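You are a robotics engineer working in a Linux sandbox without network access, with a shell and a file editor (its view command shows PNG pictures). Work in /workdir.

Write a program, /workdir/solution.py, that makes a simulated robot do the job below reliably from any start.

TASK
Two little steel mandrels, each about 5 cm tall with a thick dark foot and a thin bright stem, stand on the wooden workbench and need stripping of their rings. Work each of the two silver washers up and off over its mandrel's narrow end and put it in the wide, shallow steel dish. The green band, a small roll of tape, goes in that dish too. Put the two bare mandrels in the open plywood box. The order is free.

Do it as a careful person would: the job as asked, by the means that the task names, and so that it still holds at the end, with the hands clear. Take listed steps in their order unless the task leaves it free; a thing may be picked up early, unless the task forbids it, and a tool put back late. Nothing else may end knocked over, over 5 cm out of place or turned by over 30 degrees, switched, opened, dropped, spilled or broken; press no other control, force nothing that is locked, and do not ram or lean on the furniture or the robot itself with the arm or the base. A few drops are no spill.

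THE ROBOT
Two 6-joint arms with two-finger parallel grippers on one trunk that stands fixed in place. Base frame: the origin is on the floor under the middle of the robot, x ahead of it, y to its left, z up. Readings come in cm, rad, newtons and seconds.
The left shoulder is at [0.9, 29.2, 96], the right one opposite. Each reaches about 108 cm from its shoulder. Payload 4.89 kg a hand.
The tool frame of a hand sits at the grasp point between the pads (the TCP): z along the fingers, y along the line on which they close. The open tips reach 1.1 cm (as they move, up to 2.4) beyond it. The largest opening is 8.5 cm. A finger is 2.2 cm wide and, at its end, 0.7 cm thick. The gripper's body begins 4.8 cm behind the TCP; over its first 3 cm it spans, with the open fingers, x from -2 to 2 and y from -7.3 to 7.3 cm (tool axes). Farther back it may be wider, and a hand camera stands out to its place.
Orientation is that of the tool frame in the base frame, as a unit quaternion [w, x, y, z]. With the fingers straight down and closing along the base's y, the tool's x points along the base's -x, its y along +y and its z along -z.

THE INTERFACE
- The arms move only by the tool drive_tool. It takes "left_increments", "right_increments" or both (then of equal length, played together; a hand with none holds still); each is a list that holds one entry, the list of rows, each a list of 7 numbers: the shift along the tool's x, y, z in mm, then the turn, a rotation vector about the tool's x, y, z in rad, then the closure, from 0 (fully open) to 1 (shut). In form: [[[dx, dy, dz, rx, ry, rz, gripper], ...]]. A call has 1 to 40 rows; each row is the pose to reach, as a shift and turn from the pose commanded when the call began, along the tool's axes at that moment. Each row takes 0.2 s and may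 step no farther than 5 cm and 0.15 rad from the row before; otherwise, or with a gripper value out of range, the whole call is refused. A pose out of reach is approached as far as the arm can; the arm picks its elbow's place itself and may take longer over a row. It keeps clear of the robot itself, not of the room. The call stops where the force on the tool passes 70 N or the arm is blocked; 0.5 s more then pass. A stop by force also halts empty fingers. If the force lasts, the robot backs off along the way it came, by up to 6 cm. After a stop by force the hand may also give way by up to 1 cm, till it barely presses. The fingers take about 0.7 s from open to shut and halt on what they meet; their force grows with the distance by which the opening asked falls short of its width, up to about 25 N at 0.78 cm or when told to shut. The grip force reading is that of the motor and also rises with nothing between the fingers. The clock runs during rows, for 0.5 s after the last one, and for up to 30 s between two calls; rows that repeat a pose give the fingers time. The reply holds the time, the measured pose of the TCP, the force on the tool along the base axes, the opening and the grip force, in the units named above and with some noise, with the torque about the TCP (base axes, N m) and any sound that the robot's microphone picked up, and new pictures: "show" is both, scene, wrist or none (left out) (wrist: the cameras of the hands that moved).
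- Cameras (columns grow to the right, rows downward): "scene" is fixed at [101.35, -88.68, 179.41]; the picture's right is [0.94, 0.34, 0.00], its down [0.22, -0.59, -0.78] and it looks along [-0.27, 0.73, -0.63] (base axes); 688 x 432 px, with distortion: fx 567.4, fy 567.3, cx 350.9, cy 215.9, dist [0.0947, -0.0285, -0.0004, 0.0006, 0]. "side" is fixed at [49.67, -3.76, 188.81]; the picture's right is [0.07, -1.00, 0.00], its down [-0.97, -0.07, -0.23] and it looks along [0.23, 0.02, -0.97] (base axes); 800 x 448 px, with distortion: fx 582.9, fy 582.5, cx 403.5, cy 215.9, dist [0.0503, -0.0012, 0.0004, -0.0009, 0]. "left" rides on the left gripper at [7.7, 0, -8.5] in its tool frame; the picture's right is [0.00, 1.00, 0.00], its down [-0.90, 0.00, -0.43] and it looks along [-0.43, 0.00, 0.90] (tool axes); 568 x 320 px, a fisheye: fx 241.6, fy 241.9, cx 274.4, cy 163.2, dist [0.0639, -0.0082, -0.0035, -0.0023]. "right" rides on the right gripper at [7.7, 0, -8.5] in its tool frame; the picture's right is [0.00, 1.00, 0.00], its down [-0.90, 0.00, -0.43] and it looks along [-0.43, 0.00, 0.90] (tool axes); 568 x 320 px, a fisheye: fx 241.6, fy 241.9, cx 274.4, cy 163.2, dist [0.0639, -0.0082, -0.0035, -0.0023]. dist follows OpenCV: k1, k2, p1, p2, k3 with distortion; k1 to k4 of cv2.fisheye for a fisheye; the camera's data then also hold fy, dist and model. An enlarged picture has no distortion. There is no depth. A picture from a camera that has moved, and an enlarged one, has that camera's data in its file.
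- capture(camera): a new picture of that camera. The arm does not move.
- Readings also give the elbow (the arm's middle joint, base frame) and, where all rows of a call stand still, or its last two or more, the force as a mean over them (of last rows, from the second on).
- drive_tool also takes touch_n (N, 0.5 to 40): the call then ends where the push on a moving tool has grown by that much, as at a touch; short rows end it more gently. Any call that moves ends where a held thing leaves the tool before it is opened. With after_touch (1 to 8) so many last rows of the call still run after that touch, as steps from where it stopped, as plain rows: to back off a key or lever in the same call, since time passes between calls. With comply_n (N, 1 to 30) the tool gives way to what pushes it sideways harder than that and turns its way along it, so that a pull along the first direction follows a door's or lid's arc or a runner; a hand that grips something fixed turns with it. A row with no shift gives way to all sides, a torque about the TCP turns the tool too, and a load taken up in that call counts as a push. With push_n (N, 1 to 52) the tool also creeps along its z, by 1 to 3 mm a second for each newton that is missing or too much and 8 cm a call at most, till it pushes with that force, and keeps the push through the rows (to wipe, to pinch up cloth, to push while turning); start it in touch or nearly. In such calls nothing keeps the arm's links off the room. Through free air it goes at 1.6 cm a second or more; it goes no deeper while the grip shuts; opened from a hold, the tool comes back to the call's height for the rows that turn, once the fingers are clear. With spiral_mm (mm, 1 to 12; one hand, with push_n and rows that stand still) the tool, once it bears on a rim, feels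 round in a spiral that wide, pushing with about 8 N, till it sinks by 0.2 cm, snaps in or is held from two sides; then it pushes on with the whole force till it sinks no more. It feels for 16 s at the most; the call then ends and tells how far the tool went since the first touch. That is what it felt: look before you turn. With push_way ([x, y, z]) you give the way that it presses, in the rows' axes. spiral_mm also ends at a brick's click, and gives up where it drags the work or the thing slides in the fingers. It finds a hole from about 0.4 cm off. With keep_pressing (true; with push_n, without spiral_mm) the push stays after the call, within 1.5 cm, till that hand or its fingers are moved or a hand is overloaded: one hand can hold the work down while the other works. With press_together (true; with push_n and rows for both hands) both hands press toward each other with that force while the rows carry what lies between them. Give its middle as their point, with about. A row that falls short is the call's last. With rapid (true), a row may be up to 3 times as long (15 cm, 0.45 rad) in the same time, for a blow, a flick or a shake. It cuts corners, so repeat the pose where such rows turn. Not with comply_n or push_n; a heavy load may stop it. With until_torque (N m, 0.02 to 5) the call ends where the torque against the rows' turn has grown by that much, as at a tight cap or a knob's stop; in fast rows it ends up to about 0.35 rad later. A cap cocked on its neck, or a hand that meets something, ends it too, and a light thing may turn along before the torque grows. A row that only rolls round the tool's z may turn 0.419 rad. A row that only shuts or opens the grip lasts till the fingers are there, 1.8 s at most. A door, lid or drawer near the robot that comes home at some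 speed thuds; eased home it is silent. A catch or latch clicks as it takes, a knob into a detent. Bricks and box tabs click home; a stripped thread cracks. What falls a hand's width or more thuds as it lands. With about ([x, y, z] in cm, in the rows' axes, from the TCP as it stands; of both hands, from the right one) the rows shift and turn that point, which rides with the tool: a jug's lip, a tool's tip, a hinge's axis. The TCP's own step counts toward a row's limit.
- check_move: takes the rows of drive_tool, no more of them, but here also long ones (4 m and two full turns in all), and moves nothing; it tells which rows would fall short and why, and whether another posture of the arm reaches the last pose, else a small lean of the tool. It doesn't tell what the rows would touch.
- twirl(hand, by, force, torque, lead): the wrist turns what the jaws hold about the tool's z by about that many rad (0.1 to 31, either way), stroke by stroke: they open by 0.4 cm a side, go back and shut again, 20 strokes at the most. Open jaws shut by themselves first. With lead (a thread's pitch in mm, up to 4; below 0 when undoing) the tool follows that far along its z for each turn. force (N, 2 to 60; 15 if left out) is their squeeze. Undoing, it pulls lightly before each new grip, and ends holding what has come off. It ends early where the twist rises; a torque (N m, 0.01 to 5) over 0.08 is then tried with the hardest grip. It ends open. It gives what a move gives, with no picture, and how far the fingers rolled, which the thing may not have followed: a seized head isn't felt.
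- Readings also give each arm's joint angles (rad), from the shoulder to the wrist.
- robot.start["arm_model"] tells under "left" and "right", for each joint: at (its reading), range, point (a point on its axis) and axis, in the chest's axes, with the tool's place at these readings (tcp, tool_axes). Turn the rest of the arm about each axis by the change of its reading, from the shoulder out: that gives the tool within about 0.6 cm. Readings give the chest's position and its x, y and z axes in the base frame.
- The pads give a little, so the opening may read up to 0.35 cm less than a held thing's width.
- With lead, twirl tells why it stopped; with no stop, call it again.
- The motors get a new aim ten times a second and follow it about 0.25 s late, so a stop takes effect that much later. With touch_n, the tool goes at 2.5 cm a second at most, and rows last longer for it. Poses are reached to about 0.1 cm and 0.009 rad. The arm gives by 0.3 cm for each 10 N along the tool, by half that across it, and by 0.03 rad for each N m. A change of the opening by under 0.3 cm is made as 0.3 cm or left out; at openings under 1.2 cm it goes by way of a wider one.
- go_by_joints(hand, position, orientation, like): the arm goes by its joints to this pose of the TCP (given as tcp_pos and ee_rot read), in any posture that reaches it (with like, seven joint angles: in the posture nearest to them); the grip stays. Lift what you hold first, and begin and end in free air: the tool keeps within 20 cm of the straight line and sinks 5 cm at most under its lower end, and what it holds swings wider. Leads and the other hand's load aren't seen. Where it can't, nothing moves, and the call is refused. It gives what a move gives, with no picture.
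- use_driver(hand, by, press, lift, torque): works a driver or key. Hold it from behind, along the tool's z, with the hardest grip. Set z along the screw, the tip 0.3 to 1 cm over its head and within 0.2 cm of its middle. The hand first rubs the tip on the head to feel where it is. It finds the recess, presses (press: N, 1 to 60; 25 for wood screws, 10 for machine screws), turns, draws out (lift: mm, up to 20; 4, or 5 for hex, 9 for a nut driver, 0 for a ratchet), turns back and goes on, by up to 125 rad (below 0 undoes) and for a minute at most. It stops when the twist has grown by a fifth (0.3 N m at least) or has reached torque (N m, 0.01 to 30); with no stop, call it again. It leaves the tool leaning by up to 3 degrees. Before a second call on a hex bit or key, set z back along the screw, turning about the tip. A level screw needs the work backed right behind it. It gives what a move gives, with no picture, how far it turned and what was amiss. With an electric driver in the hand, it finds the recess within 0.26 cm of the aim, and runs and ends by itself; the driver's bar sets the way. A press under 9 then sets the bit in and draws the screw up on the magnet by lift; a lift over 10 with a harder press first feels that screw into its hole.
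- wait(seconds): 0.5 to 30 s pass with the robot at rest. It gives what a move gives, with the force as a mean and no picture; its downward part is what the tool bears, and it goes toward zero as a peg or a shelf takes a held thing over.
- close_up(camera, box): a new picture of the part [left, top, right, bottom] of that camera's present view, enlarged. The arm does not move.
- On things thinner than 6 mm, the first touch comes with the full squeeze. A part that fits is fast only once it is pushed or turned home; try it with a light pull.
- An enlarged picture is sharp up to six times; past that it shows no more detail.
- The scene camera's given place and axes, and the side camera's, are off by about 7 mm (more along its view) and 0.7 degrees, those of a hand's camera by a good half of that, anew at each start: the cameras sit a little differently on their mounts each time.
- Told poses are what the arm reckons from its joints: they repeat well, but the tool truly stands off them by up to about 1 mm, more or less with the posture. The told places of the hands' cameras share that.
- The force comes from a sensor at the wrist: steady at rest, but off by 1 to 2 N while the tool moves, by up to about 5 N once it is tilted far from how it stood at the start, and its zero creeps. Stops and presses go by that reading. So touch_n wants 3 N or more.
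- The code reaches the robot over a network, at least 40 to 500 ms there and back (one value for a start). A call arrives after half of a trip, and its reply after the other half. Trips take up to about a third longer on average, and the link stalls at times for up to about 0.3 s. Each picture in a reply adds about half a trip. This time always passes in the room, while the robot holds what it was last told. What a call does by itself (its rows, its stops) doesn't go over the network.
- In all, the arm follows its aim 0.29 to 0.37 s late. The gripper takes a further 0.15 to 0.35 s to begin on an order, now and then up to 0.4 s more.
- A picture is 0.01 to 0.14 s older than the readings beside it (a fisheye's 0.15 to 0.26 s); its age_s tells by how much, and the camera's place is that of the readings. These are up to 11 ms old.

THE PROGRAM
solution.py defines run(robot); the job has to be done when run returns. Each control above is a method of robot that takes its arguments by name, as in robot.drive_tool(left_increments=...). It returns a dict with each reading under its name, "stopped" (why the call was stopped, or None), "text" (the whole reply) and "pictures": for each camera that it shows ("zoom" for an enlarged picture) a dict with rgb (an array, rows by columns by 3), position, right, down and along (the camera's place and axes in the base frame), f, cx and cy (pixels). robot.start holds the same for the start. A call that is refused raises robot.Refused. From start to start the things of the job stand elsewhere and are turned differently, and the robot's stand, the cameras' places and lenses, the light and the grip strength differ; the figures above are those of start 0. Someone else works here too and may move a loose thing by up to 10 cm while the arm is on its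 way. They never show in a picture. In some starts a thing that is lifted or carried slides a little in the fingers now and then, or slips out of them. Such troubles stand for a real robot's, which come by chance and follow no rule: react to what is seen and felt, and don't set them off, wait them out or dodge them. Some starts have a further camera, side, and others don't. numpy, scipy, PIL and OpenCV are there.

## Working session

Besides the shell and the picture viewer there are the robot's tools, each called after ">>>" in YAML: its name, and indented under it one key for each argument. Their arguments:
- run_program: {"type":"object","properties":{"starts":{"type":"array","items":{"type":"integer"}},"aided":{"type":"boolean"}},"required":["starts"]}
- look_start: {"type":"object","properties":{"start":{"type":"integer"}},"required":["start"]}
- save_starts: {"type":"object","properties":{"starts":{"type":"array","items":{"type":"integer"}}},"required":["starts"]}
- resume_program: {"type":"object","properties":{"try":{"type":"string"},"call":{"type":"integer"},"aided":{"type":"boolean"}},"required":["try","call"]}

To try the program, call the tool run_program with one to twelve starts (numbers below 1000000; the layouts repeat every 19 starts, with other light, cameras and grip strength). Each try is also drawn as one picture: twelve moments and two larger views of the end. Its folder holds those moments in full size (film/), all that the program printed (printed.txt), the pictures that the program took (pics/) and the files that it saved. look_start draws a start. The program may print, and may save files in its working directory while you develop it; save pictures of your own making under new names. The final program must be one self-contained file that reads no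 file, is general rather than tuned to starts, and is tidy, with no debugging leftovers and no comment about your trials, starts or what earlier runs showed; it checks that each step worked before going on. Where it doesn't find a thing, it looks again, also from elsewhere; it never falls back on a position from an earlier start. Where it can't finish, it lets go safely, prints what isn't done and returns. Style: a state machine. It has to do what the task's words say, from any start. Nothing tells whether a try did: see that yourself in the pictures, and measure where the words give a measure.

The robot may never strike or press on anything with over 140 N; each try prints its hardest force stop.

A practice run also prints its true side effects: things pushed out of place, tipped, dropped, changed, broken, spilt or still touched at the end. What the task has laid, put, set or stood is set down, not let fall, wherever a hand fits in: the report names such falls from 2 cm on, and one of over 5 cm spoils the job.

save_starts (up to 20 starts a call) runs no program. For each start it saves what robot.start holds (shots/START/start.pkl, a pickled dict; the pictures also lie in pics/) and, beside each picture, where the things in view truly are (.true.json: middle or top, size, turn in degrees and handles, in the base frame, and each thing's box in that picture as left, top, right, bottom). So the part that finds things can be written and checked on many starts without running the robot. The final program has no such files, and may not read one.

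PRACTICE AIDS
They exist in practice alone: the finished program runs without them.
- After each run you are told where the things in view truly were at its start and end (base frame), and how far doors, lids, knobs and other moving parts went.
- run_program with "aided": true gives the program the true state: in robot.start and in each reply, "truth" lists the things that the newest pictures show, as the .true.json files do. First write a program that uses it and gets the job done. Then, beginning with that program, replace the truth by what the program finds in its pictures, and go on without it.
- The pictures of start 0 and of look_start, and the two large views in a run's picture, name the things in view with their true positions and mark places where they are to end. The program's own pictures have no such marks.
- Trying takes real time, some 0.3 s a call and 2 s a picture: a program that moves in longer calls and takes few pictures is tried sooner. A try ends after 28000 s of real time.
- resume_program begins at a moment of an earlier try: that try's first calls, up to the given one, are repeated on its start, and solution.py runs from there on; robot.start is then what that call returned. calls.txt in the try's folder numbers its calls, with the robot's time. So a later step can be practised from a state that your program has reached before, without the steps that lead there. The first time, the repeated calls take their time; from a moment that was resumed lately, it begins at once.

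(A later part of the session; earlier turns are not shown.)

>>> run_program:
  starts: [200,201,202,203,204,205,206,207,208,209,210,211]

```text
start 200: the program ran to its end; ended at 314 s after 134 calls; force stops 0; side effects: none; picture: runs/017_start200/film.png
truly, at the start (base frame, cm): washer middle [77.0, -3.0, 90.9], turned 180.0 degrees; steel parts dish middle [90.9, -7.5, 90.1], turned -103.0 degrees; washer middle [77.0, -19.0, 90.5], turned 180.0 degrees; insulating tape middle [76.2, -3.5, 88.9], turned 180.0 degrees; 18 mm dowel bit middle [76.9, -3.1, 90.5], turned 180.0 degrees; plywood box middle [95.5, 25.3, 91.1], turned 72.0 degrees; 16 mm dowel bit middle [77.0, -19.0, 90.2], turned 180.0 degrees
truly, at the end (base frame, cm): washer middle [88.1, -10.6, 89.5], turned -147.0 degrees; steel parts dish middle [90.9, -7.5, 90.1], turned -103.0 degrees; washer middle [87.0, -6.2, 89.5], turned 147.0 degrees; insulating tape middle [92.3, -7.2, 90.3], turned 177.0 degrees; 18 mm dowel bit middle [94.0, 27.1, 91.0], turned -159.0 degrees; plywood box middle [95.5, 25.3, 91.1], turned 72.0 degrees; 16 mm dowel bit middle [93.8, 22.1, 90.7], turned -151.0 degrees; vice screw bar middle [56.0, 52.0, 92.6], turned to -0.0 degrees (shut 0.0, open 200.0); vice jaw middle [63.5, 52.0, 95.0], slid to -0.0 (shut 0.0, open 8.0); oil brush middle [70.0, -43.0, 88.8], turned -84.0 degrees
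truly, parts that move: vice jaw slides from 0 (shut) to 80 (open) mm: -0 at the start, -0 to -0 on the way, -0 at the end; vice screw bar turns from 0 (shut) to 200 (open) degrees: -0 at the start, -0 to -0 on the way, -0 at the end
Done: the washers and the tape are in the dish, and the mandrels in the box.

start 201: the program ran to its end; ended at 294 s after 124 calls; force stops 0; side effects: none; picture: runs/017_start201/film.png
truly, at the start (base frame, cm): washer middle [77.0, -3.0, 90.9], turned 180.0 degrees; steel parts dish middle [90.0, -7.1, 90.1], turned -13.0 degrees; washer middle [77.0, -19.0, 90.5], turned 180.0 degrees; insulating tape middle [76.2, -3.5, 88.9], turned 180.0 degrees; 18 mm dowel bit middle [76.9, -3.1, 90.5], turned 180.0 degrees; plywood box middle [84.4, 20.6, 91.1], turned 34.0 degrees; 16 mm dowel bit middle [77.0, -19.0, 90.2], turned 180.0 degrees; oil brush middle [70.0, -43.0, 88.8], turned -84.0 degrees
truly, at the end (base frame, cm): washer middle [87.4, -10.1, 89.5], turned -147.0 degrees; steel parts dish middle [90.0, -7.1, 90.1], turned -13.0 degrees; washer middle [86.2, -5.8, 89.5], turned 148.0 degrees; insulating tape middle [91.5, -6.6, 90.3], turned 176.0 degrees; 18 mm dowel bit middle [80.7, 12.6, 91.0], turned -176.0 degrees; plywood box middle [84.4, 20.6, 91.1], turned 34.0 degrees; 16 mm dowel bit middle [82.7, 18.2, 90.7], turned -155.0 degrees; vice screw bar middle [56.0, 52.0, 92.6], turned to -0.0 degrees (shut 0.0, open 200.0); vice jaw middle [63.5, 52.0, 95.0], slid to -0.0 (shut 0.0, open 8.0); oil brush middle [70.0, -43.0, 88.8], turned -84.0 degrees
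truly, parts that move: vice jaw slides from 0 (shut) to 80 (open) mm: -0 at the start, -0 to -0 on the way, -0 at the end; vice screw bar turns from 0 (shut) to 200 (open) degrees: -0 at the start, -0 to -0 on the way, -0 at the end
carry: the thing slipped out of the fingers
Done: the washers and the tape are in the dish, and the mandrels in the box.

start 202: the program ran to its end; ended at 291 s after 129 calls; force stops 0; side effects: none; picture: runs/017_start202/film.png
truly, at the start (base frame, cm): washer middle [72.0, -3.0, 90.9], turned 180.0 degrees; steel parts dish middle [86.6, -5.5, 90.1], turned -7.0 degrees; washer middle [72.0, -19.0, 90.5], turned 180.0 degrees; insulating tape middle [71.2, -3.5, 88.9], turned 180.0 degrees; 18 mm dowel bit middle [71.9, -3.0, 90.5], turned 180.0 degrees; plywood box middle [67.3, 23.0, 91.1], turned 123.0 degrees; 16 mm dowel bit middle [72.0, -19.0, 90.2], turned -180.0 degrees; oil brush middle [65.0, -43.0, 88.8], turned -84.0 degrees
truly, at the end (base frame, cm): washer middle [83.8, -8.6, 89.5], turned -150.0 degrees; steel parts dish middle [86.6, -5.5, 90.1], turned -7.0 degrees; washer middle [82.5, -4.3, 89.5], turned 150.0 degrees; insulating tape middle [87.8, -5.0, 90.3], turned 180.0 degrees; 18 mm dowel bit middle [66.3, 24.9, 91.0], turned -159.0 degrees; plywood box middle [67.3, 23.0, 91.1], turned 123.0 degrees; 16 mm dowel bit middle [67.8, 19.7, 90.7], turned -156.0 degrees; vice jaw middle [58.5, 52.0, 95.0], slid to -0.0 (shut 0.0, open 8.0); vice screw bar middle [51.0, 52.0, 92.6], turned to -0.0 degrees (shut 0.0, open 200.0); oil brush middle [65.0, -43.0, 88.8], turned -84.0 degrees; oil dish middle [84.0, -43.0, 90.3], turned 180.0 degrees
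truly, parts that move: vice jaw slides from 0 (shut) to 80 (open) mm: -0 at the start, -0 to -0 on the way, -0 at the end; vice screw bar turns from 0 (shut) to 200 (open) degrees: -0 at the start, -0 to -0 on the way, -0 at the end
carry: the thing slipped out of the fingers
Done: the washers and the tape are in the dish, and the mandrels in the box.

start 203: the program ran to its end; ended at 309 s after 132 calls; force stops 0; side effects: none; picture: runs/017_start203/film.png
truly, at the start (base frame, cm): washer middle [72.0, -3.0, 90.9], turned 180.0 degrees; steel parts dish middle [87.0, -8.0, 90.1], turned 180.0 degrees; washer middle [72.0, -19.0, 90.5], turned 180.0 degrees; insulating tape middle [71.2, -3.5, 88.9], turned 180.0 degrees; 18 mm dowel bit middle [71.9, -3.1, 90.5], turned 180.0 degrees; plywood box middle [75.2, 23.5, 91.1], turned -176.0 degrees; 16 mm dowel bit middle [72.0, -19.0, 90.2], turned 180.0 degrees
truly, at the end (base frame, cm): washer middle [84.4, -11.1, 89.5], turned -153.0 degrees; steel parts dish middle [87.0, -8.0, 90.1], turned 180.0 degrees; washer middle [83.3, -6.8, 89.5], turned 149.0 degrees; insulating tape middle [88.6, -7.8, 90.3], turned 174.0 degrees; 18 mm dowel bit middle [73.7, 26.1, 91.0], turned -158.0 degrees; plywood box middle [75.2, 23.5, 91.1], turned -176.0 degrees; 16 mm dowel bit middle [73.5, 21.1, 90.7], turned -152.0 degrees; vice jaw middle [58.5, 52.0, 95.0], slid to -0.0 (shut 0.0, open 8.0); vice screw bar middle [51.0, 52.0, 92.6], turned to -0.0 degrees (shut 0.0, open 200.0); oil brush middle [65.0, -43.0, 88.8], turned -84.0 degrees; oil dish middle [84.0, -43.0, 90.3], turned 180.0 degrees
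truly, parts that move: vice jaw slides from 0 (shut) to 80 (open) mm: -0 at the start, -0 to -0 on the way, -0 at the end; vice screw bar turns from 0 (shut) to 200 (open) degrees: -0 at the start, -0 to -0 on the way, -0 at the end
Done: the washers and the tape are in the dish, and the mandrels in the box.

start 204: the program ran to its end; ended at 371 s after 148 calls; force stops 0; side effects: none; picture: runs/017_start204/film.png
truly, at the start (base frame, cm): washer middle [72.0, -3.0, 90.9], turned 180.0 degrees; steel parts dish middle [85.4, 1.4, 90.1], turned -22.0 degrees; washer middle [72.0, -19.0, 90.5], turned 180.0 degrees; insulating tape middle [71.2, -3.5, 88.9], turned 180.0 degrees; 18 mm dowel bit middle [71.9, -3.1, 90.5], turned 180.0 degrees; plywood box middle [91.5, 28.3, 91.1], turned -51.0 degrees; 16 mm dowel bit middle [72.0, -19.0, 90.2], turned 180.0 degrees
truly, at the end (base frame, cm): washer middle [81.5, 0.2, 89.5], turned -142.0 degrees; steel parts dish middle [85.4, 1.4, 90.1], turned -22.0 degrees; washer middle [82.7, 3.1, 89.5], turned -137.0 degrees; insulating tape middle [87.5, 0.7, 90.3], turned -174.0 degrees; 18 mm dowel bit middle [89.8, 30.8, 91.0], turned -154.0 degrees; plywood box middle [91.5, 28.3, 91.1], turned -51.0 degrees; 16 mm dowel bit middle [89.7, 25.7, 90.7], turned -147.0 degrees; vice jaw middle [58.5, 52.0, 95.0], slid to -0.0 (shut 0.0, open 8.0); vice screw bar middle [51.0, 52.0, 92.6], turned to -0.0 degrees (shut 0.0, open 200.0); oil brush middle [65.0, -43.0, 88.8], turned -84.0 degrees; oil dish middle [84.0, -43.0, 90.3], turned 180.0 degrees
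truly, parts that move: vice jaw slides from 0 (shut) to 80 (open) mm: -0 at the start, -0 to -0 on the way, -0 at the end; vice screw bar turns from 0 (shut) to 200 (open) degrees: -0 at the start, -0 to -0 on the way, -0 at the end
Done: the washers and the tape are in the dish, and the mandrels in the box.

start 205: the program ran to its end; ended at 348 s after 137 calls; force stops 0; side effects: none; picture: runs/017_start205/film.png
truly, at the start (base frame, cm): washer middle [72.0, 2.0, 90.9], turned 180.0 degrees; steel parts dish middle [85.3, 5.0, 90.1], turned 166.0 degrees; washer middle [72.0, -14.0, 90.5], turned 180.0 degrees; insulating tape middle [71.2, 1.5, 88.9], turned 180.0 degrees; 18 mm dowel bit middle [71.9, 2.0, 90.5], turned 180.0 degrees; plywood box middle [88.4, 36.3, 91.1], turned 176.0 degrees; 16 mm dowel bit middle [72.0, -14.0, 90.2], turned -180.0 degrees; oil brush middle [65.0, -38.0, 88.8], turned -84.0 degrees
truly, at the end (base frame, cm): washer middle [81.3, 3.7, 89.5], turned -147.0 degrees; steel parts dish middle [85.3, 5.0, 90.1], turned 166.0 degrees; washer middle [83.3, 8.0, 89.5], turned 163.0 degrees; insulating tape middle [86.7, 4.4, 90.3], turned -180.0 degrees; 18 mm dowel bit middle [86.5, 38.8, 91.0], turned -158.0 degrees; plywood box middle [88.4, 36.3, 91.1], turned 176.0 degrees; 16 mm dowel bit middle [86.9, 33.8, 90.7], turned -145.0 degrees; vice jaw middle [58.5, 57.0, 95.0], slid to -0.0 (shut 0.0, open 8.0); vice screw bar middle [51.0, 57.0, 92.6], turned to -0.0 degrees (shut 0.0, open 200.0); oil brush middle [65.0, -38.0, 88.8], turned -84.0 degrees; oil dish middle [84.0, -38.0, 90.3], turned 180.0 degrees
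truly, parts that move: vice jaw slides from 0 (shut) to 80 (open) mm: -0 at the start, -0 to -0 on the way, -0 at the end; vice screw bar turns from 0 (shut) to 200 (open) degrees: -0 at the start, -0 to -0 on the way, -0 at the end
Done: the washers and the tape are in the dish, and the mandrels in the box.

start 206: the program ran to its end; ended at 339 s after 132 calls; force stops 0; side effects: none; picture: runs/017_start206/film.png
truly, at the start (base frame, cm): washer middle [72.0, -3.0, 90.9], turned 180.0 degrees; steel parts dish middle [87.0, -8.0, 90.1], turned 180.0 degrees; washer middle [72.0, -19.0, 90.5], turned 180.0 degrees; insulating tape middle [71.2, -3.5, 88.9], turned 180.0 degrees; 18 mm dowel bit middle [71.9, -3.1, 90.5], turned 180.0 degrees; plywood box middle [74.8, 11.7, 91.1], turned -5.0 degrees; 16 mm dowel bit middle [72.0, -19.0, 90.2], turned 180.0 degrees
truly, at the end (base frame, cm): washer middle [84.1, -11.2, 89.5], turned -178.0 degrees; steel parts dish middle [87.0, -8.0, 90.1], turned 180.0 degrees; washer middle [83.0, -6.7, 89.5], turned 148.0 degrees; insulating tape middle [88.3, -7.8, 90.3], turned 130.0 degrees; 18 mm dowel bit middle [73.9, 14.2, 91.0], turned 178.0 degrees; plywood box middle [74.8, 11.7, 91.1], turned -5.0 degrees; 16 mm dowel bit middle [74.6, 8.4, 90.7], turned 163.0 degrees; vice jaw middle [58.5, 52.0, 95.0], slid to -0.0 (shut 0.0, open 8.0); vice screw bar middle [51.0, 52.0, 92.6], turned to -0.0 degrees (shut 0.0, open 200.0); oil brush middle [65.0, -43.0, 88.8], turned -84.0 degrees; oil dish middle [84.0, -43.0, 90.3], turned 180.0 degrees
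truly, parts that move: vice jaw slides from 0 (shut) to 80 (open) mm: -0 at the start, -0 to -0 on the way, -0 at the end; vice screw bar turns from 0 (shut) to 200 (open) degrees: -0 at the start, -0 to -0 on the way, -0 at the end
Done: the washers and the tape are in the dish, and the mandrels in the box.

start 207: the program ran to its end; ended at 349 s after 127 calls; force stops 0; side effects: none; picture: runs/017_start207/film.png
truly, at the start (base frame, cm): washer middle [72.0, -3.0, 90.9], turned 180.0 degrees; steel parts dish middle [88.2, -3.9, 90.1], turned -94.0 degrees; washer middle [72.0, -19.0, 90.5], turned 180.0 degrees; insulating tape middle [71.2, -3.5, 88.9], turned 180.0 degrees; 18 mm dowel bit middle [71.9, -3.1, 90.5], turned 180.0 degrees; plywood box middle [93.5, 19.5, 91.1], turned -160.0 degrees; 16 mm dowel bit middle [72.0, -19.0, 90.2], turned 180.0 degrees; oil brush middle [65.0, -43.0, 88.8], turned -84.0 degrees
truly, at the end (base frame, cm): washer middle [85.3, -7.0, 89.5], turned -147.0 degrees; steel parts dish middle [88.2, -3.9, 90.1], turned -94.0 degrees; washer middle [84.0, -2.9, 89.5], turned 151.0 degrees; insulating tape middle [89.3, -3.5, 90.3], turned 178.0 degrees; 18 mm dowel bit middle [91.7, 21.8, 91.0], turned 165.0 degrees; plywood box middle [93.5, 19.5, 91.1], turned -160.0 degrees; 16 mm dowel bit middle [91.2, 16.8, 90.7], turned -153.0 degrees; vice jaw middle [58.5, 52.0, 95.0], slid to -0.0 (shut 0.0, open 8.0); vice screw bar middle [51.0, 52.0, 92.6], turned to -0.0 degrees (shut 0.0, open 200.0); oil brush middle [65.0, -43.0, 88.8], turned -84.0 degrees; oil dish middle [84.0, -43.0, 90.3], turned 180.0 degrees
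truly, parts that move: vice jaw slides from 0 (shut) to 80 (open) mm: -0 at the start, -0 to -0 on the way, -0 at the end; vice screw bar turns from 0 (shut) to 200 (open) degrees: -0 at the start, -0 to -0 on the way, -0 at the end
Done: the washers and the tape are in the dish, and the mandrels in the box.

start 208: the program ran to its end; ended at 355 s after 129 calls; force stops 0; side effects: none; picture: runs/017_start208/film.png
truly, at the start (base frame, cm): washer middle [72.0, -3.0, 90.9], turned 180.0 degrees; steel parts dish middle [87.0, -8.0, 90.1], turned 180.0 degrees; washer middle [72.0, -19.0, 90.5], turned 180.0 degrees; insulating tape middle [71.2, -3.5, 88.9], turned 180.0 degrees; 18 mm dowel bit middle [71.9, -3.1, 90.5], turned 180.0 degrees; plywood box middle [96.9, 22.0, 91.1], turned -173.0 degrees; 16 mm dowel bit middle [72.0, -19.0, 90.2], turned 180.0 degrees; oil brush middle [65.0, -43.0, 88.8], turned -84.0 degrees
truly, at the end (base frame, cm): washer middle [84.0, -11.1, 89.5], turned -148.0 degrees; steel parts dish middle [87.0, -8.0, 90.1], turned -179.0 degrees; washer middle [82.8, -6.8, 89.5], turned 148.0 degrees; insulating tape middle [88.3, -7.6, 90.3], turned 174.0 degrees; 18 mm dowel bit middle [95.2, 24.3, 91.0], turned -158.0 degrees; plywood box middle [96.9, 22.0, 91.1], turned -173.0 degrees; 16 mm dowel bit middle [94.9, 19.3, 90.7], turned -151.0 degrees; vice jaw middle [58.5, 52.0, 95.0], slid to -0.0 (shut 0.0, open 8.0); vice screw bar middle [51.0, 52.0, 92.6], turned to -0.0 degrees (shut 0.0, open 200.0); oil brush middle [65.0, -43.0, 88.8], turned -84.0 degrees; oil dish middle [84.0, -43.0, 90.3], turned 180.0 degrees
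truly, parts that move: vice jaw slides from 0 (shut) to 80 (open) mm: -0 at the start, -0 to -0 on the way, -0 at the end; vice screw bar turns from 0 (shut) to 200 (open) degrees: -0 at the start, -0 to -0 on the way, -0 at the end
Done: the washers and the tape are in the dish, and the mandrels in the box.

start 209: the program ran to its end; ended at 312 s after 132 calls; force stops 0; side effects: none; picture: runs/017_start209/film.png
truly, at the start (base frame, cm): washer middle [72.0, -3.0, 90.9], turned 180.0 degrees; steel parts dish middle [87.4, -9.1, 90.1], turned 87.0 degrees; washer middle [72.0, -19.0, 90.5], turned 180.0 degrees; insulating tape middle [71.2, -3.5, 88.9], turned 180.0 degrees; 18 mm dowel bit middle [71.9, -3.1, 90.5], turned 180.0 degrees; plywood box middle [88.2, 18.8, 91.1], turned -105.0 degrees; 16 mm dowel bit middle [72.0, -19.0, 90.2], turned 180.0 degrees; vice jaw middle [58.5, 52.0, 95.0], slid to -0.0 (shut 0.0, open 8.0); vice screw bar middle [51.0, 52.0, 92.6], turned to -0.0 degrees (shut 0.0, open 200.0); oil brush middle [65.0, -43.0, 88.8], turned -84.0 degrees
truly, at the end (base frame, cm): washer middle [84.7, -12.1, 89.5], turned -147.0 degrees; steel parts dish middle [87.4, -9.1, 90.1], turned 87.0 degrees; washer middle [83.7, -7.8, 89.5], turned 147.0 degrees; insulating tape middle [89.0, -8.8, 90.3], turned 174.0 degrees; 18 mm dowel bit middle [87.0, 21.3, 91.0], turned -161.0 degrees; plywood box middle [88.2, 18.8, 91.1], turned -105.0 degrees; 16 mm dowel bit middle [86.3, 16.4, 90.7], turned -154.0 degrees; vice jaw middle [58.5, 52.0, 95.0], slid to -0.0 (shut 0.0, open 8.0); vice screw bar middle [51.0, 52.0, 92.6], turned to -0.0 degrees (shut 0.0, open 200.0); oil brush middle [65.0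, -43.0, 88.8], turned -84.0 degrees; oil dish middle [84.0, -43.0, 90.3], turned 180.0 degrees
truly, parts that move: vice jaw slides from 0 (shut) to 80 (open) mm: -0 at the start, -0 to -0 on the way, -0 at the end; vice screw bar turns from 0 (shut) to 200 (open) degrees: -0 at the start, -0 to -0 on the way, -0 at the end
Done: the washers and the tape are in the dish, and the mandrels in the box.

start 210: the program ran to its end; ended at 315 s after 137 calls; force stops 0; side effects: none; picture: runs/017_start210/film.png
truly, at the start (base frame, cm): washer middle [72.0, -8.0, 90.9], turned 180.0 degrees; steel parts dish middle [87.0, -13.0, 90.1], turned 180.0 degrees; washer middle [72.0, -24.0, 90.5], turned 180.0 degrees; insulating tape middle [71.2, -8.5, 88.9], turned 180.0 degrees; 18 mm dowel bit middle [71.9, -8.1, 90.5], turned 180.0 degrees; plywood box middle [83.8, 15.4, 91.1], turned -165.0 degrees; 16 mm dowel bit middle [72.0, -24.0, 90.2], turned 180.0 degrees; oil brush middle [65.0, -48.0, 88.8], turned -84.0 degrees
truly, at the end (base frame, cm): washer middle [84.2, -15.9, 89.5], turned -151.0 degrees; steel parts dish middle [87.0, -13.0, 90.1], turned 180.0 degrees; washer middle [83.3, -11.5, 89.5], turned 151.0 degrees; insulating tape middle [88.6, -12.6, 90.3], turned 176.0 degrees; 18 mm dowel bit middle [82.4, 18.0, 91.0], turned -161.0 degrees; plywood box middle [83.8, 15.4, 91.1], turned -165.0 degrees; 16 mm dowel bit middle [81.6, 13.0, 90.7], turned -154.0 degrees; vice jaw middle [58.5, 47.0, 95.0], slid to -0.0 (shut 0.0, open 8.0); vice screw bar middle [51.0, 47.0, 92.6], turned to -0.0 degrees (shut 0.0, open 200.0); oil brush middle [65.0, -48.0, 88.8], turned -84.0 degrees; oil dish middle [84.0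, -48.0, 90.3], turned 180.0 degrees
truly, parts that move: vice jaw slides from 0 (shut) to 80 (open) mm: -0 at the start, -0 to -0 on the way, -0 at the end; vice screw bar turns from 0 (shut) to 200 (open) degrees: -0 at the start, -0 to -0 on the way, -0 at the end
Done: the washers and the tape are in the dish, and the mandrels in the box.

start 211: the program ran to its end; ended at 356 s after 141 calls; force stops 0; side effects: none; picture: runs/017_start211/film.png
truly, at the start (base frame, cm): washer middle [72.0, 2.0, 90.9], turned 180.0 degrees; steel parts dish middle [87.0, -3.0, 90.1], turned 180.0 degrees; washer middle [72.0, -14.0, 90.5], turned 180.0 degrees; insulating tape middle [71.2, 1.5, 88.9], turned 180.0 degrees; 18 mm dowel bit middle [71.9, 2.0, 90.5], turned 180.0 degrees; plywood box middle [76.4, 30.0, 91.1], turned -115.0 degrees; 16 mm dowel bit middle [72.0, -14.0, 90.2], turned -180.0 degrees
truly, at the end (base frame, cm): washer middle [84.4, -6.1, 89.5], turned -151.0 degrees; steel parts dish middle [87.0, -3.0, 90.1], turned 180.0 degrees; washer middle [84.6, 0.1, 89.5], turned 158.0 degrees; insulating tape middle [88.4, -3.2, 90.3], turned 173.0 degrees; 18 mm dowel bit middle [74.6, 32.5, 91.0], turned -156.0 degrees; plywood box middle [76.4, 30.0, 91.1], turned -115.0 degrees; 16 mm dowel bit middle [74.8, 27.5, 90.7], turned -149.0 degrees; vice jaw middle [58.5, 57.0, 95.0], slid to -0.0 (shut 0.0, open 8.0); vice screw bar middle [51.0, 57.0, 92.6], turned to -0.0 degrees (shut 0.0, open 200.0); oil brush middle [65.0, -38.0, 88.8], turned -84.0 degrees; oil dish middle [84.0, -38.0, 90.3], turned 180.0 degrees
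truly, parts that move: vice jaw slides from 0 (shut) to 80 (open) mm: -0 at the start, -0 to -0 on the way, -0 at the end; vice screw bar turns from 0 (shut) to 200 (open) degrees: -0 at the start, -0 to -0 on the way, -0 at the end
Done: the washers and the tape are in the dish, and the mandrels in the box.
```

View /workdir/runs/017_start201/film.png

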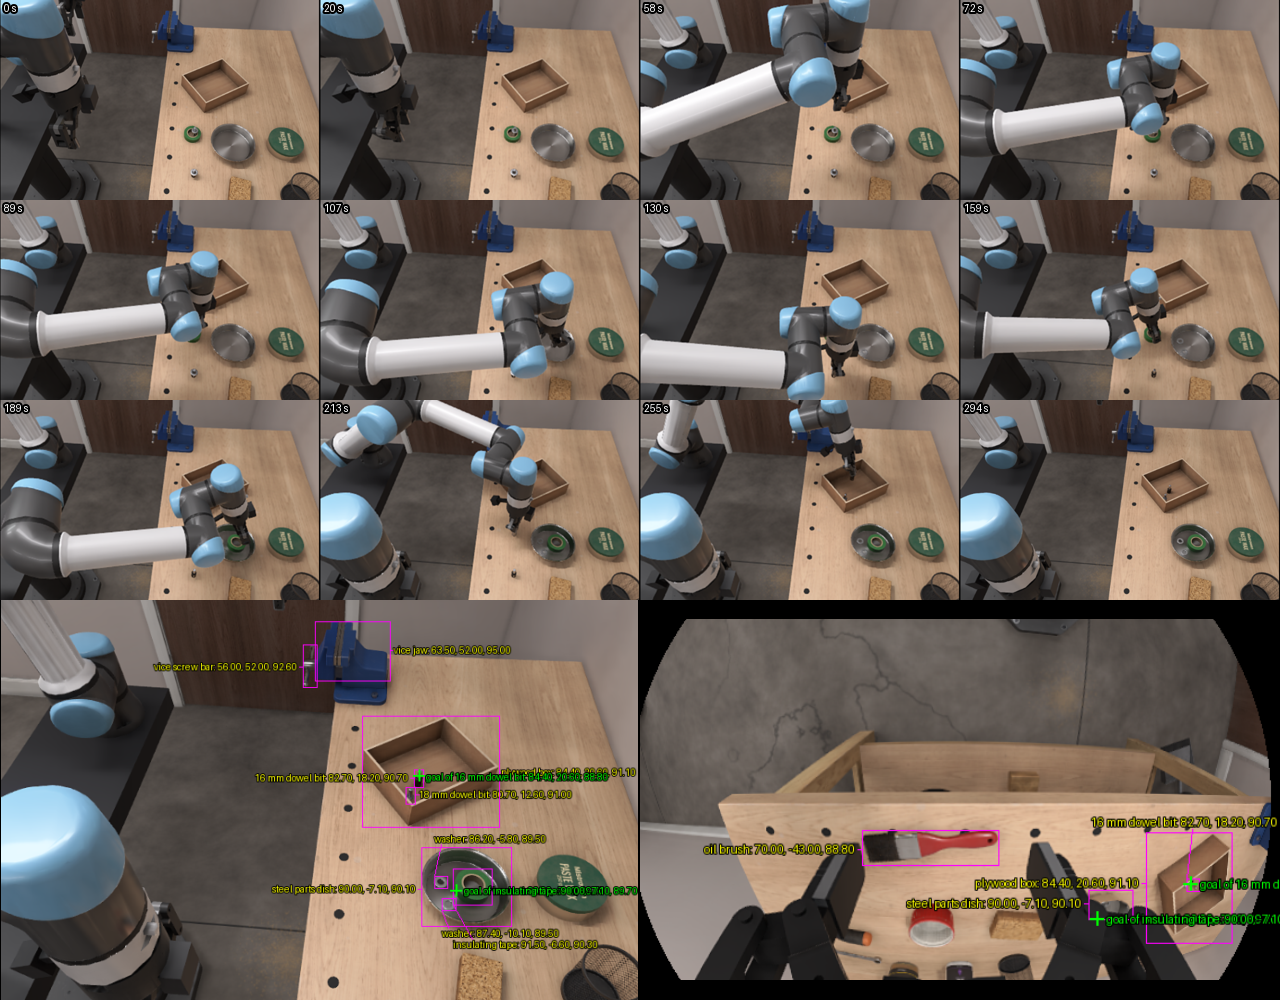

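```bash
cd /workdir/runs; for r in 017_start201 017_start202; do echo $r; ls $r $r/pics | tr '\n' ' ' | cut -c1-2500; echo; awk '{printf "%s:%s:%s ", $1,$2,substr($4,1,3)}' $r/calls.txt; echo; done
```

```text
017_start201
017_start201: calls.txt film film.png pics printed.txt solution.py  017_start201/pics: 000_left.json 000_left.png 000_right.json 000_right.png 000_scene.json 000_scene.png 000_side.json 000_side.png 004_left.json 004_left.png 005_zoom.json 005_zoom.png 006_left.json 006_left.png 012_right.json 012_right.png 013_zoom.json 013_zoom.png 014_right.json 014_right.png 018_right.json 018_right.png 019_zoom.json 019_zoom.png 020_zoom.json 020_zoom.png 022_zoom.json 022_zoom.png 023_zoom.json 023_zoom.png 024_zoom.json 024_zoom.png 027_right.json 027_right.png 028_zoom.json 028_zoom.png 031_right.json 031_right.png 032_zoom.json 032_zoom.png 044_right.json 044_right.png 052_right.json 052_right.png 053_zoom.json 053_zoom.png 056_right.json 056_right.png 057_zoom.json 057_zoom.png 067_right.json 067_right.png 075_right.json 075_right.png 076_zoom.json 076_zoom.png 078_right.json 078_right.png 079_zoom.json 079_zoom.png 091_right.json 091_right.png 099_right.json 099_right.png 100_zoom.json 100_zoom.png 104_left.json 104_left.png 105_zoom.json 105_zoom.png 118_left.json 118_left.png 119_zoom.json 119_zoom.png 121_left.json 121_left.png 122_zoom.json 122_zoom.png 132_left.json 132_left.png 139_left.json 139_left.png 140_zoom.json 140_zoom.png 142_left.json 142_left.png 143_zoom.json 143_zoom.png 144_zoom.json 144_zoom.png 145_zoom.json 145_zoom.png 148_left.json 148_left.png 149_zoom.json 149_zoom.png 150_zoom.json 150_zoom.png 151_zoom.json 151_zoom.png 152_zoom.json 152_zoom.png 

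1:2.4:dri 2:5.7:dri 3:5.8:cap 4:6.1:clo 5:14.5:cap 6:17.8:dri 7:20.3:dri 8:22.9:dri 9:23.1:cap 10:23.4:clo 11:32.9:cap 12:42.9:dri 13:43.1:cap 14:43.9:clo 15:57.6:clo 16:59.8:clo 17:60.2:clo 18:62.5:clo 19:64.7:dri 20:64.8:cap 21:65.6:clo 22:72.2:dri 23:72.3:cap 24:72.7:clo 25:77.9:dri 26:81.1:dri 27:84.0:dri 28:86.4:dri 29:89.2:dri 30:91.8:dri 31:94.5:dri 32:94.7:cap 33:97.6:dri 34:100.0:dri 35:101.4:wai 36:103.6:dri 37:106.7:dri 38:106.8:cap 39:107.2:clo 40:113.0:dri 41:113.2:cap 42:113.5:clo 43:118.2:dri 44:121.9:dri 45:124.5:dri 46:126.8:dri 47:129.6:dri 48:132.0:dri 49:135.1:dri 50:135.2:cap 51:138.4:dri 52:141.0:dri 53:142.3:wai 54:144.4:dri 55:147.4:dri 56:147.6:cap 57:148.0:clo 58:151.2:dri 59:151.4:cap 60:151.8:clo 61:154.4:dri 62:158.7:dri 63:161.3:dri 64:163.5:dri 65:165.3:dri 66:167.6:dri 67:170.5:dri 68:172.8:dri 69:175.7:dri 70:175.8:cap 71:178.8:dri 72:182.1:dri 73:183.5:wai 74:185.8:dri 75:188.7:dri 76:188.9:cap 77:189.3:clo 78:196.1:dri 79:201.1:dri 80:201.3:cap 81:201.7:clo 82:204.7:dri 83:207.9:dri 84:210.6:dri 85:213.0:dri 86:215.9:dri 87:218.8:dri 88:221.8:dri 89:223.2:wai 90:224.7:dri 91:226.3:dri 92:226.5:cap 93:227.4:clo 94:232.3:dri 95:232.4:cap 96:232.8:clo 97:235.3:dri 98:238.8:dri 99:241.4:dri 100:243.9:dri 101:246.7:dri 102:249.9:dri 103:254.9:dri 104:255.1:cap 105:261.9:dri 106:265.5:dri 107:266.9:wai 108:269.2:dri 109:272.6:dri 110:272.8:cap 111:273.2:clo 112:275.7:dri 113:275.8:cap 114:279.1:clo 115:280.6:clo 116:281.1:clo 117:284.5:dri 118:284.6:cap 119:285.0:clo 120:285.6:clo 121:286.0:clo 122:286.7:clo 123:288.4:dri 124:293.5:dri 
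017_start202
017_start202: calls.txt film film.png pics printed.txt solution.py  017_start202/pics: 000_left.json 000_left.png 000_right.json 000_right.png 000_scene.json 000_scene.png 000_side.json 000_side.png 004_left.json 004_left.png 005_zoom.json 005_zoom.png 006_left.json 006_left.png 012_right.json 012_right.png 013_zoom.json 013_zoom.png 014_right.json 014_right.png 018_right.json 018_right.png 019_zoom.json 019_zoom.png 020_zoom.json 020_zoom.png 021_zoom.json 021_zoom.png 023_zoom.json 023_zoom.png 024_zoom.json 024_zoom.png 025_zoom.json 025_zoom.png 028_right.json 028_right.png 029_zoom.json 029_zoom.png 032_right.json 032_right.png 033_zoom.json 033_zoom.png 043_right.json 043_right.png 051_right.json 051_right.png 052_zoom.json 052_zoom.png 055_right.json 055_right.png 056_zoom.json 056_zoom.png 067_right.json 067_right.png 074_right.json 074_right.png 075_zoom.json 075_zoom.png 077_right.json 077_right.png 078_zoom.json 078_zoom.png 091_right.json 091_right.png 098_right.json 098_right.png 099_zoom.json 099_zoom.png 103_left.json 103_left.png 104_zoom.json 104_zoom.png 114_left.json 114_left.png 121_left.json 121_left.png 122_zoom.json 122_zoom.png 126_right.json 126_right.png 127_zoom.json 127_zoom.png 142_left.json 142_left.png 143_zoom.json 143_zoom.png 145_left.json 145_left.png 146_zoom.json 146_zoom.png 147_zoom.json 147_zoom.png 148_zoom.json 148_zoom.png 152_right.json 152_right.png 153_zoom.json 153_zoom.png 154_zoom.json 154_zoom.png 155_zoom.json 155_zoom.png 156_zoom.json 156_zoom.png 

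1:2.5:dri 2:5.1:dri 3:5.2:cap 4:5.3:clo 5:16.8:cap 6:19.9:dri 7:22.2:dri 8:24.8:dri 9:24.9:cap 10:25.0:clo 11:35.6:cap 12:43.1:dri 13:43.2:cap 14:43.8:clo 15:44.0:clo 16:55.4:clo 17:57.5:clo 18:57.7:clo 19:59.9:clo 20:61.8:dri 21:61.8:cap 22:62.4:clo 23:68.9:dri 24:68.9:cap 25:69.1:clo 26:73.5:dri 27:76.8:dri 28:79.3:dri 29:81.5:dri 30:84.2:dri 31:86.0:dri 32:88.4:dri 33:88.5:cap 34:91.2:dri 35:94.1:dri 36:95.3:wai 37:97.4:dri 38:100.2:dri 39:100.3:cap 40:100.5:clo 41:108.6:dri 42:108.6:cap 43:108.8:clo 44:115.6:dri 45:119.1:dri 46:121.5:dri 47:123.5:dri 48:126.2:dri 49:128.3:dri 50:131.4:dri 51:131.4:cap 52:134.3:dri 53:136.8:dri 54:138.1:wai 55:140.1:dri 56:142.9:dri 57:143.0:cap 58:143.2:clo 59:146.4:dri 60:146.4:cap 61:146.6:clo 62:149.0:dri 63:153.0:dri 64:155.5:dri 65:157.5:dri 66:159.1:dri 67:161.2:dri 68:163.8:dri 69:166.0:dri 70:168.6:dri 71:168.7:cap 72:171.5:dri 73:174.6:dri 74:175.8:wai 75:177.9:dri 76:180.9:dri 77:180.9:cap 78:181.2:clo 79:187.2:dri 80:191.6:dri 81:191.7:cap 82:191.8:clo 83:194.6:dri 84:197.4:dri 85:199.8:dri 86:201.9:dri 87:204.5:dri 88:207.1:dri 89:211.2:dri 90:211.2:cap 91:217.0:dri 92:220.6:dri 93:221.8:wai 94:223.8:dri 95:227.1:dri 96:227.1:cap 97:227.3:clo 98:232.6:dri 99:236.1:dri 100:236.2:cap 101:236.3:clo 102:239.5:dri 103:242.6:dri 104:245.0:dri 105:247.3:dri 106:249.9:dri 107:252.5:dri 108:257.5:dri 109:258.7:wai 110:260.0:dri 111:263.3:dri 112:266.5:dri 113:269.5:dri 114:269.6:cap 115:270.4:clo 116:272.2:dri 117:272.3:cap 118:274.5:clo 119:275.7:clo 120:275.9:clo 121:278.8:dri 122:283.3:dri 123:283.3:cap 124:283.6:clo 125:283.9:clo 126:284.1:clo 127:284.7:clo 128:286.2:dri 129:290.6:dri 
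```

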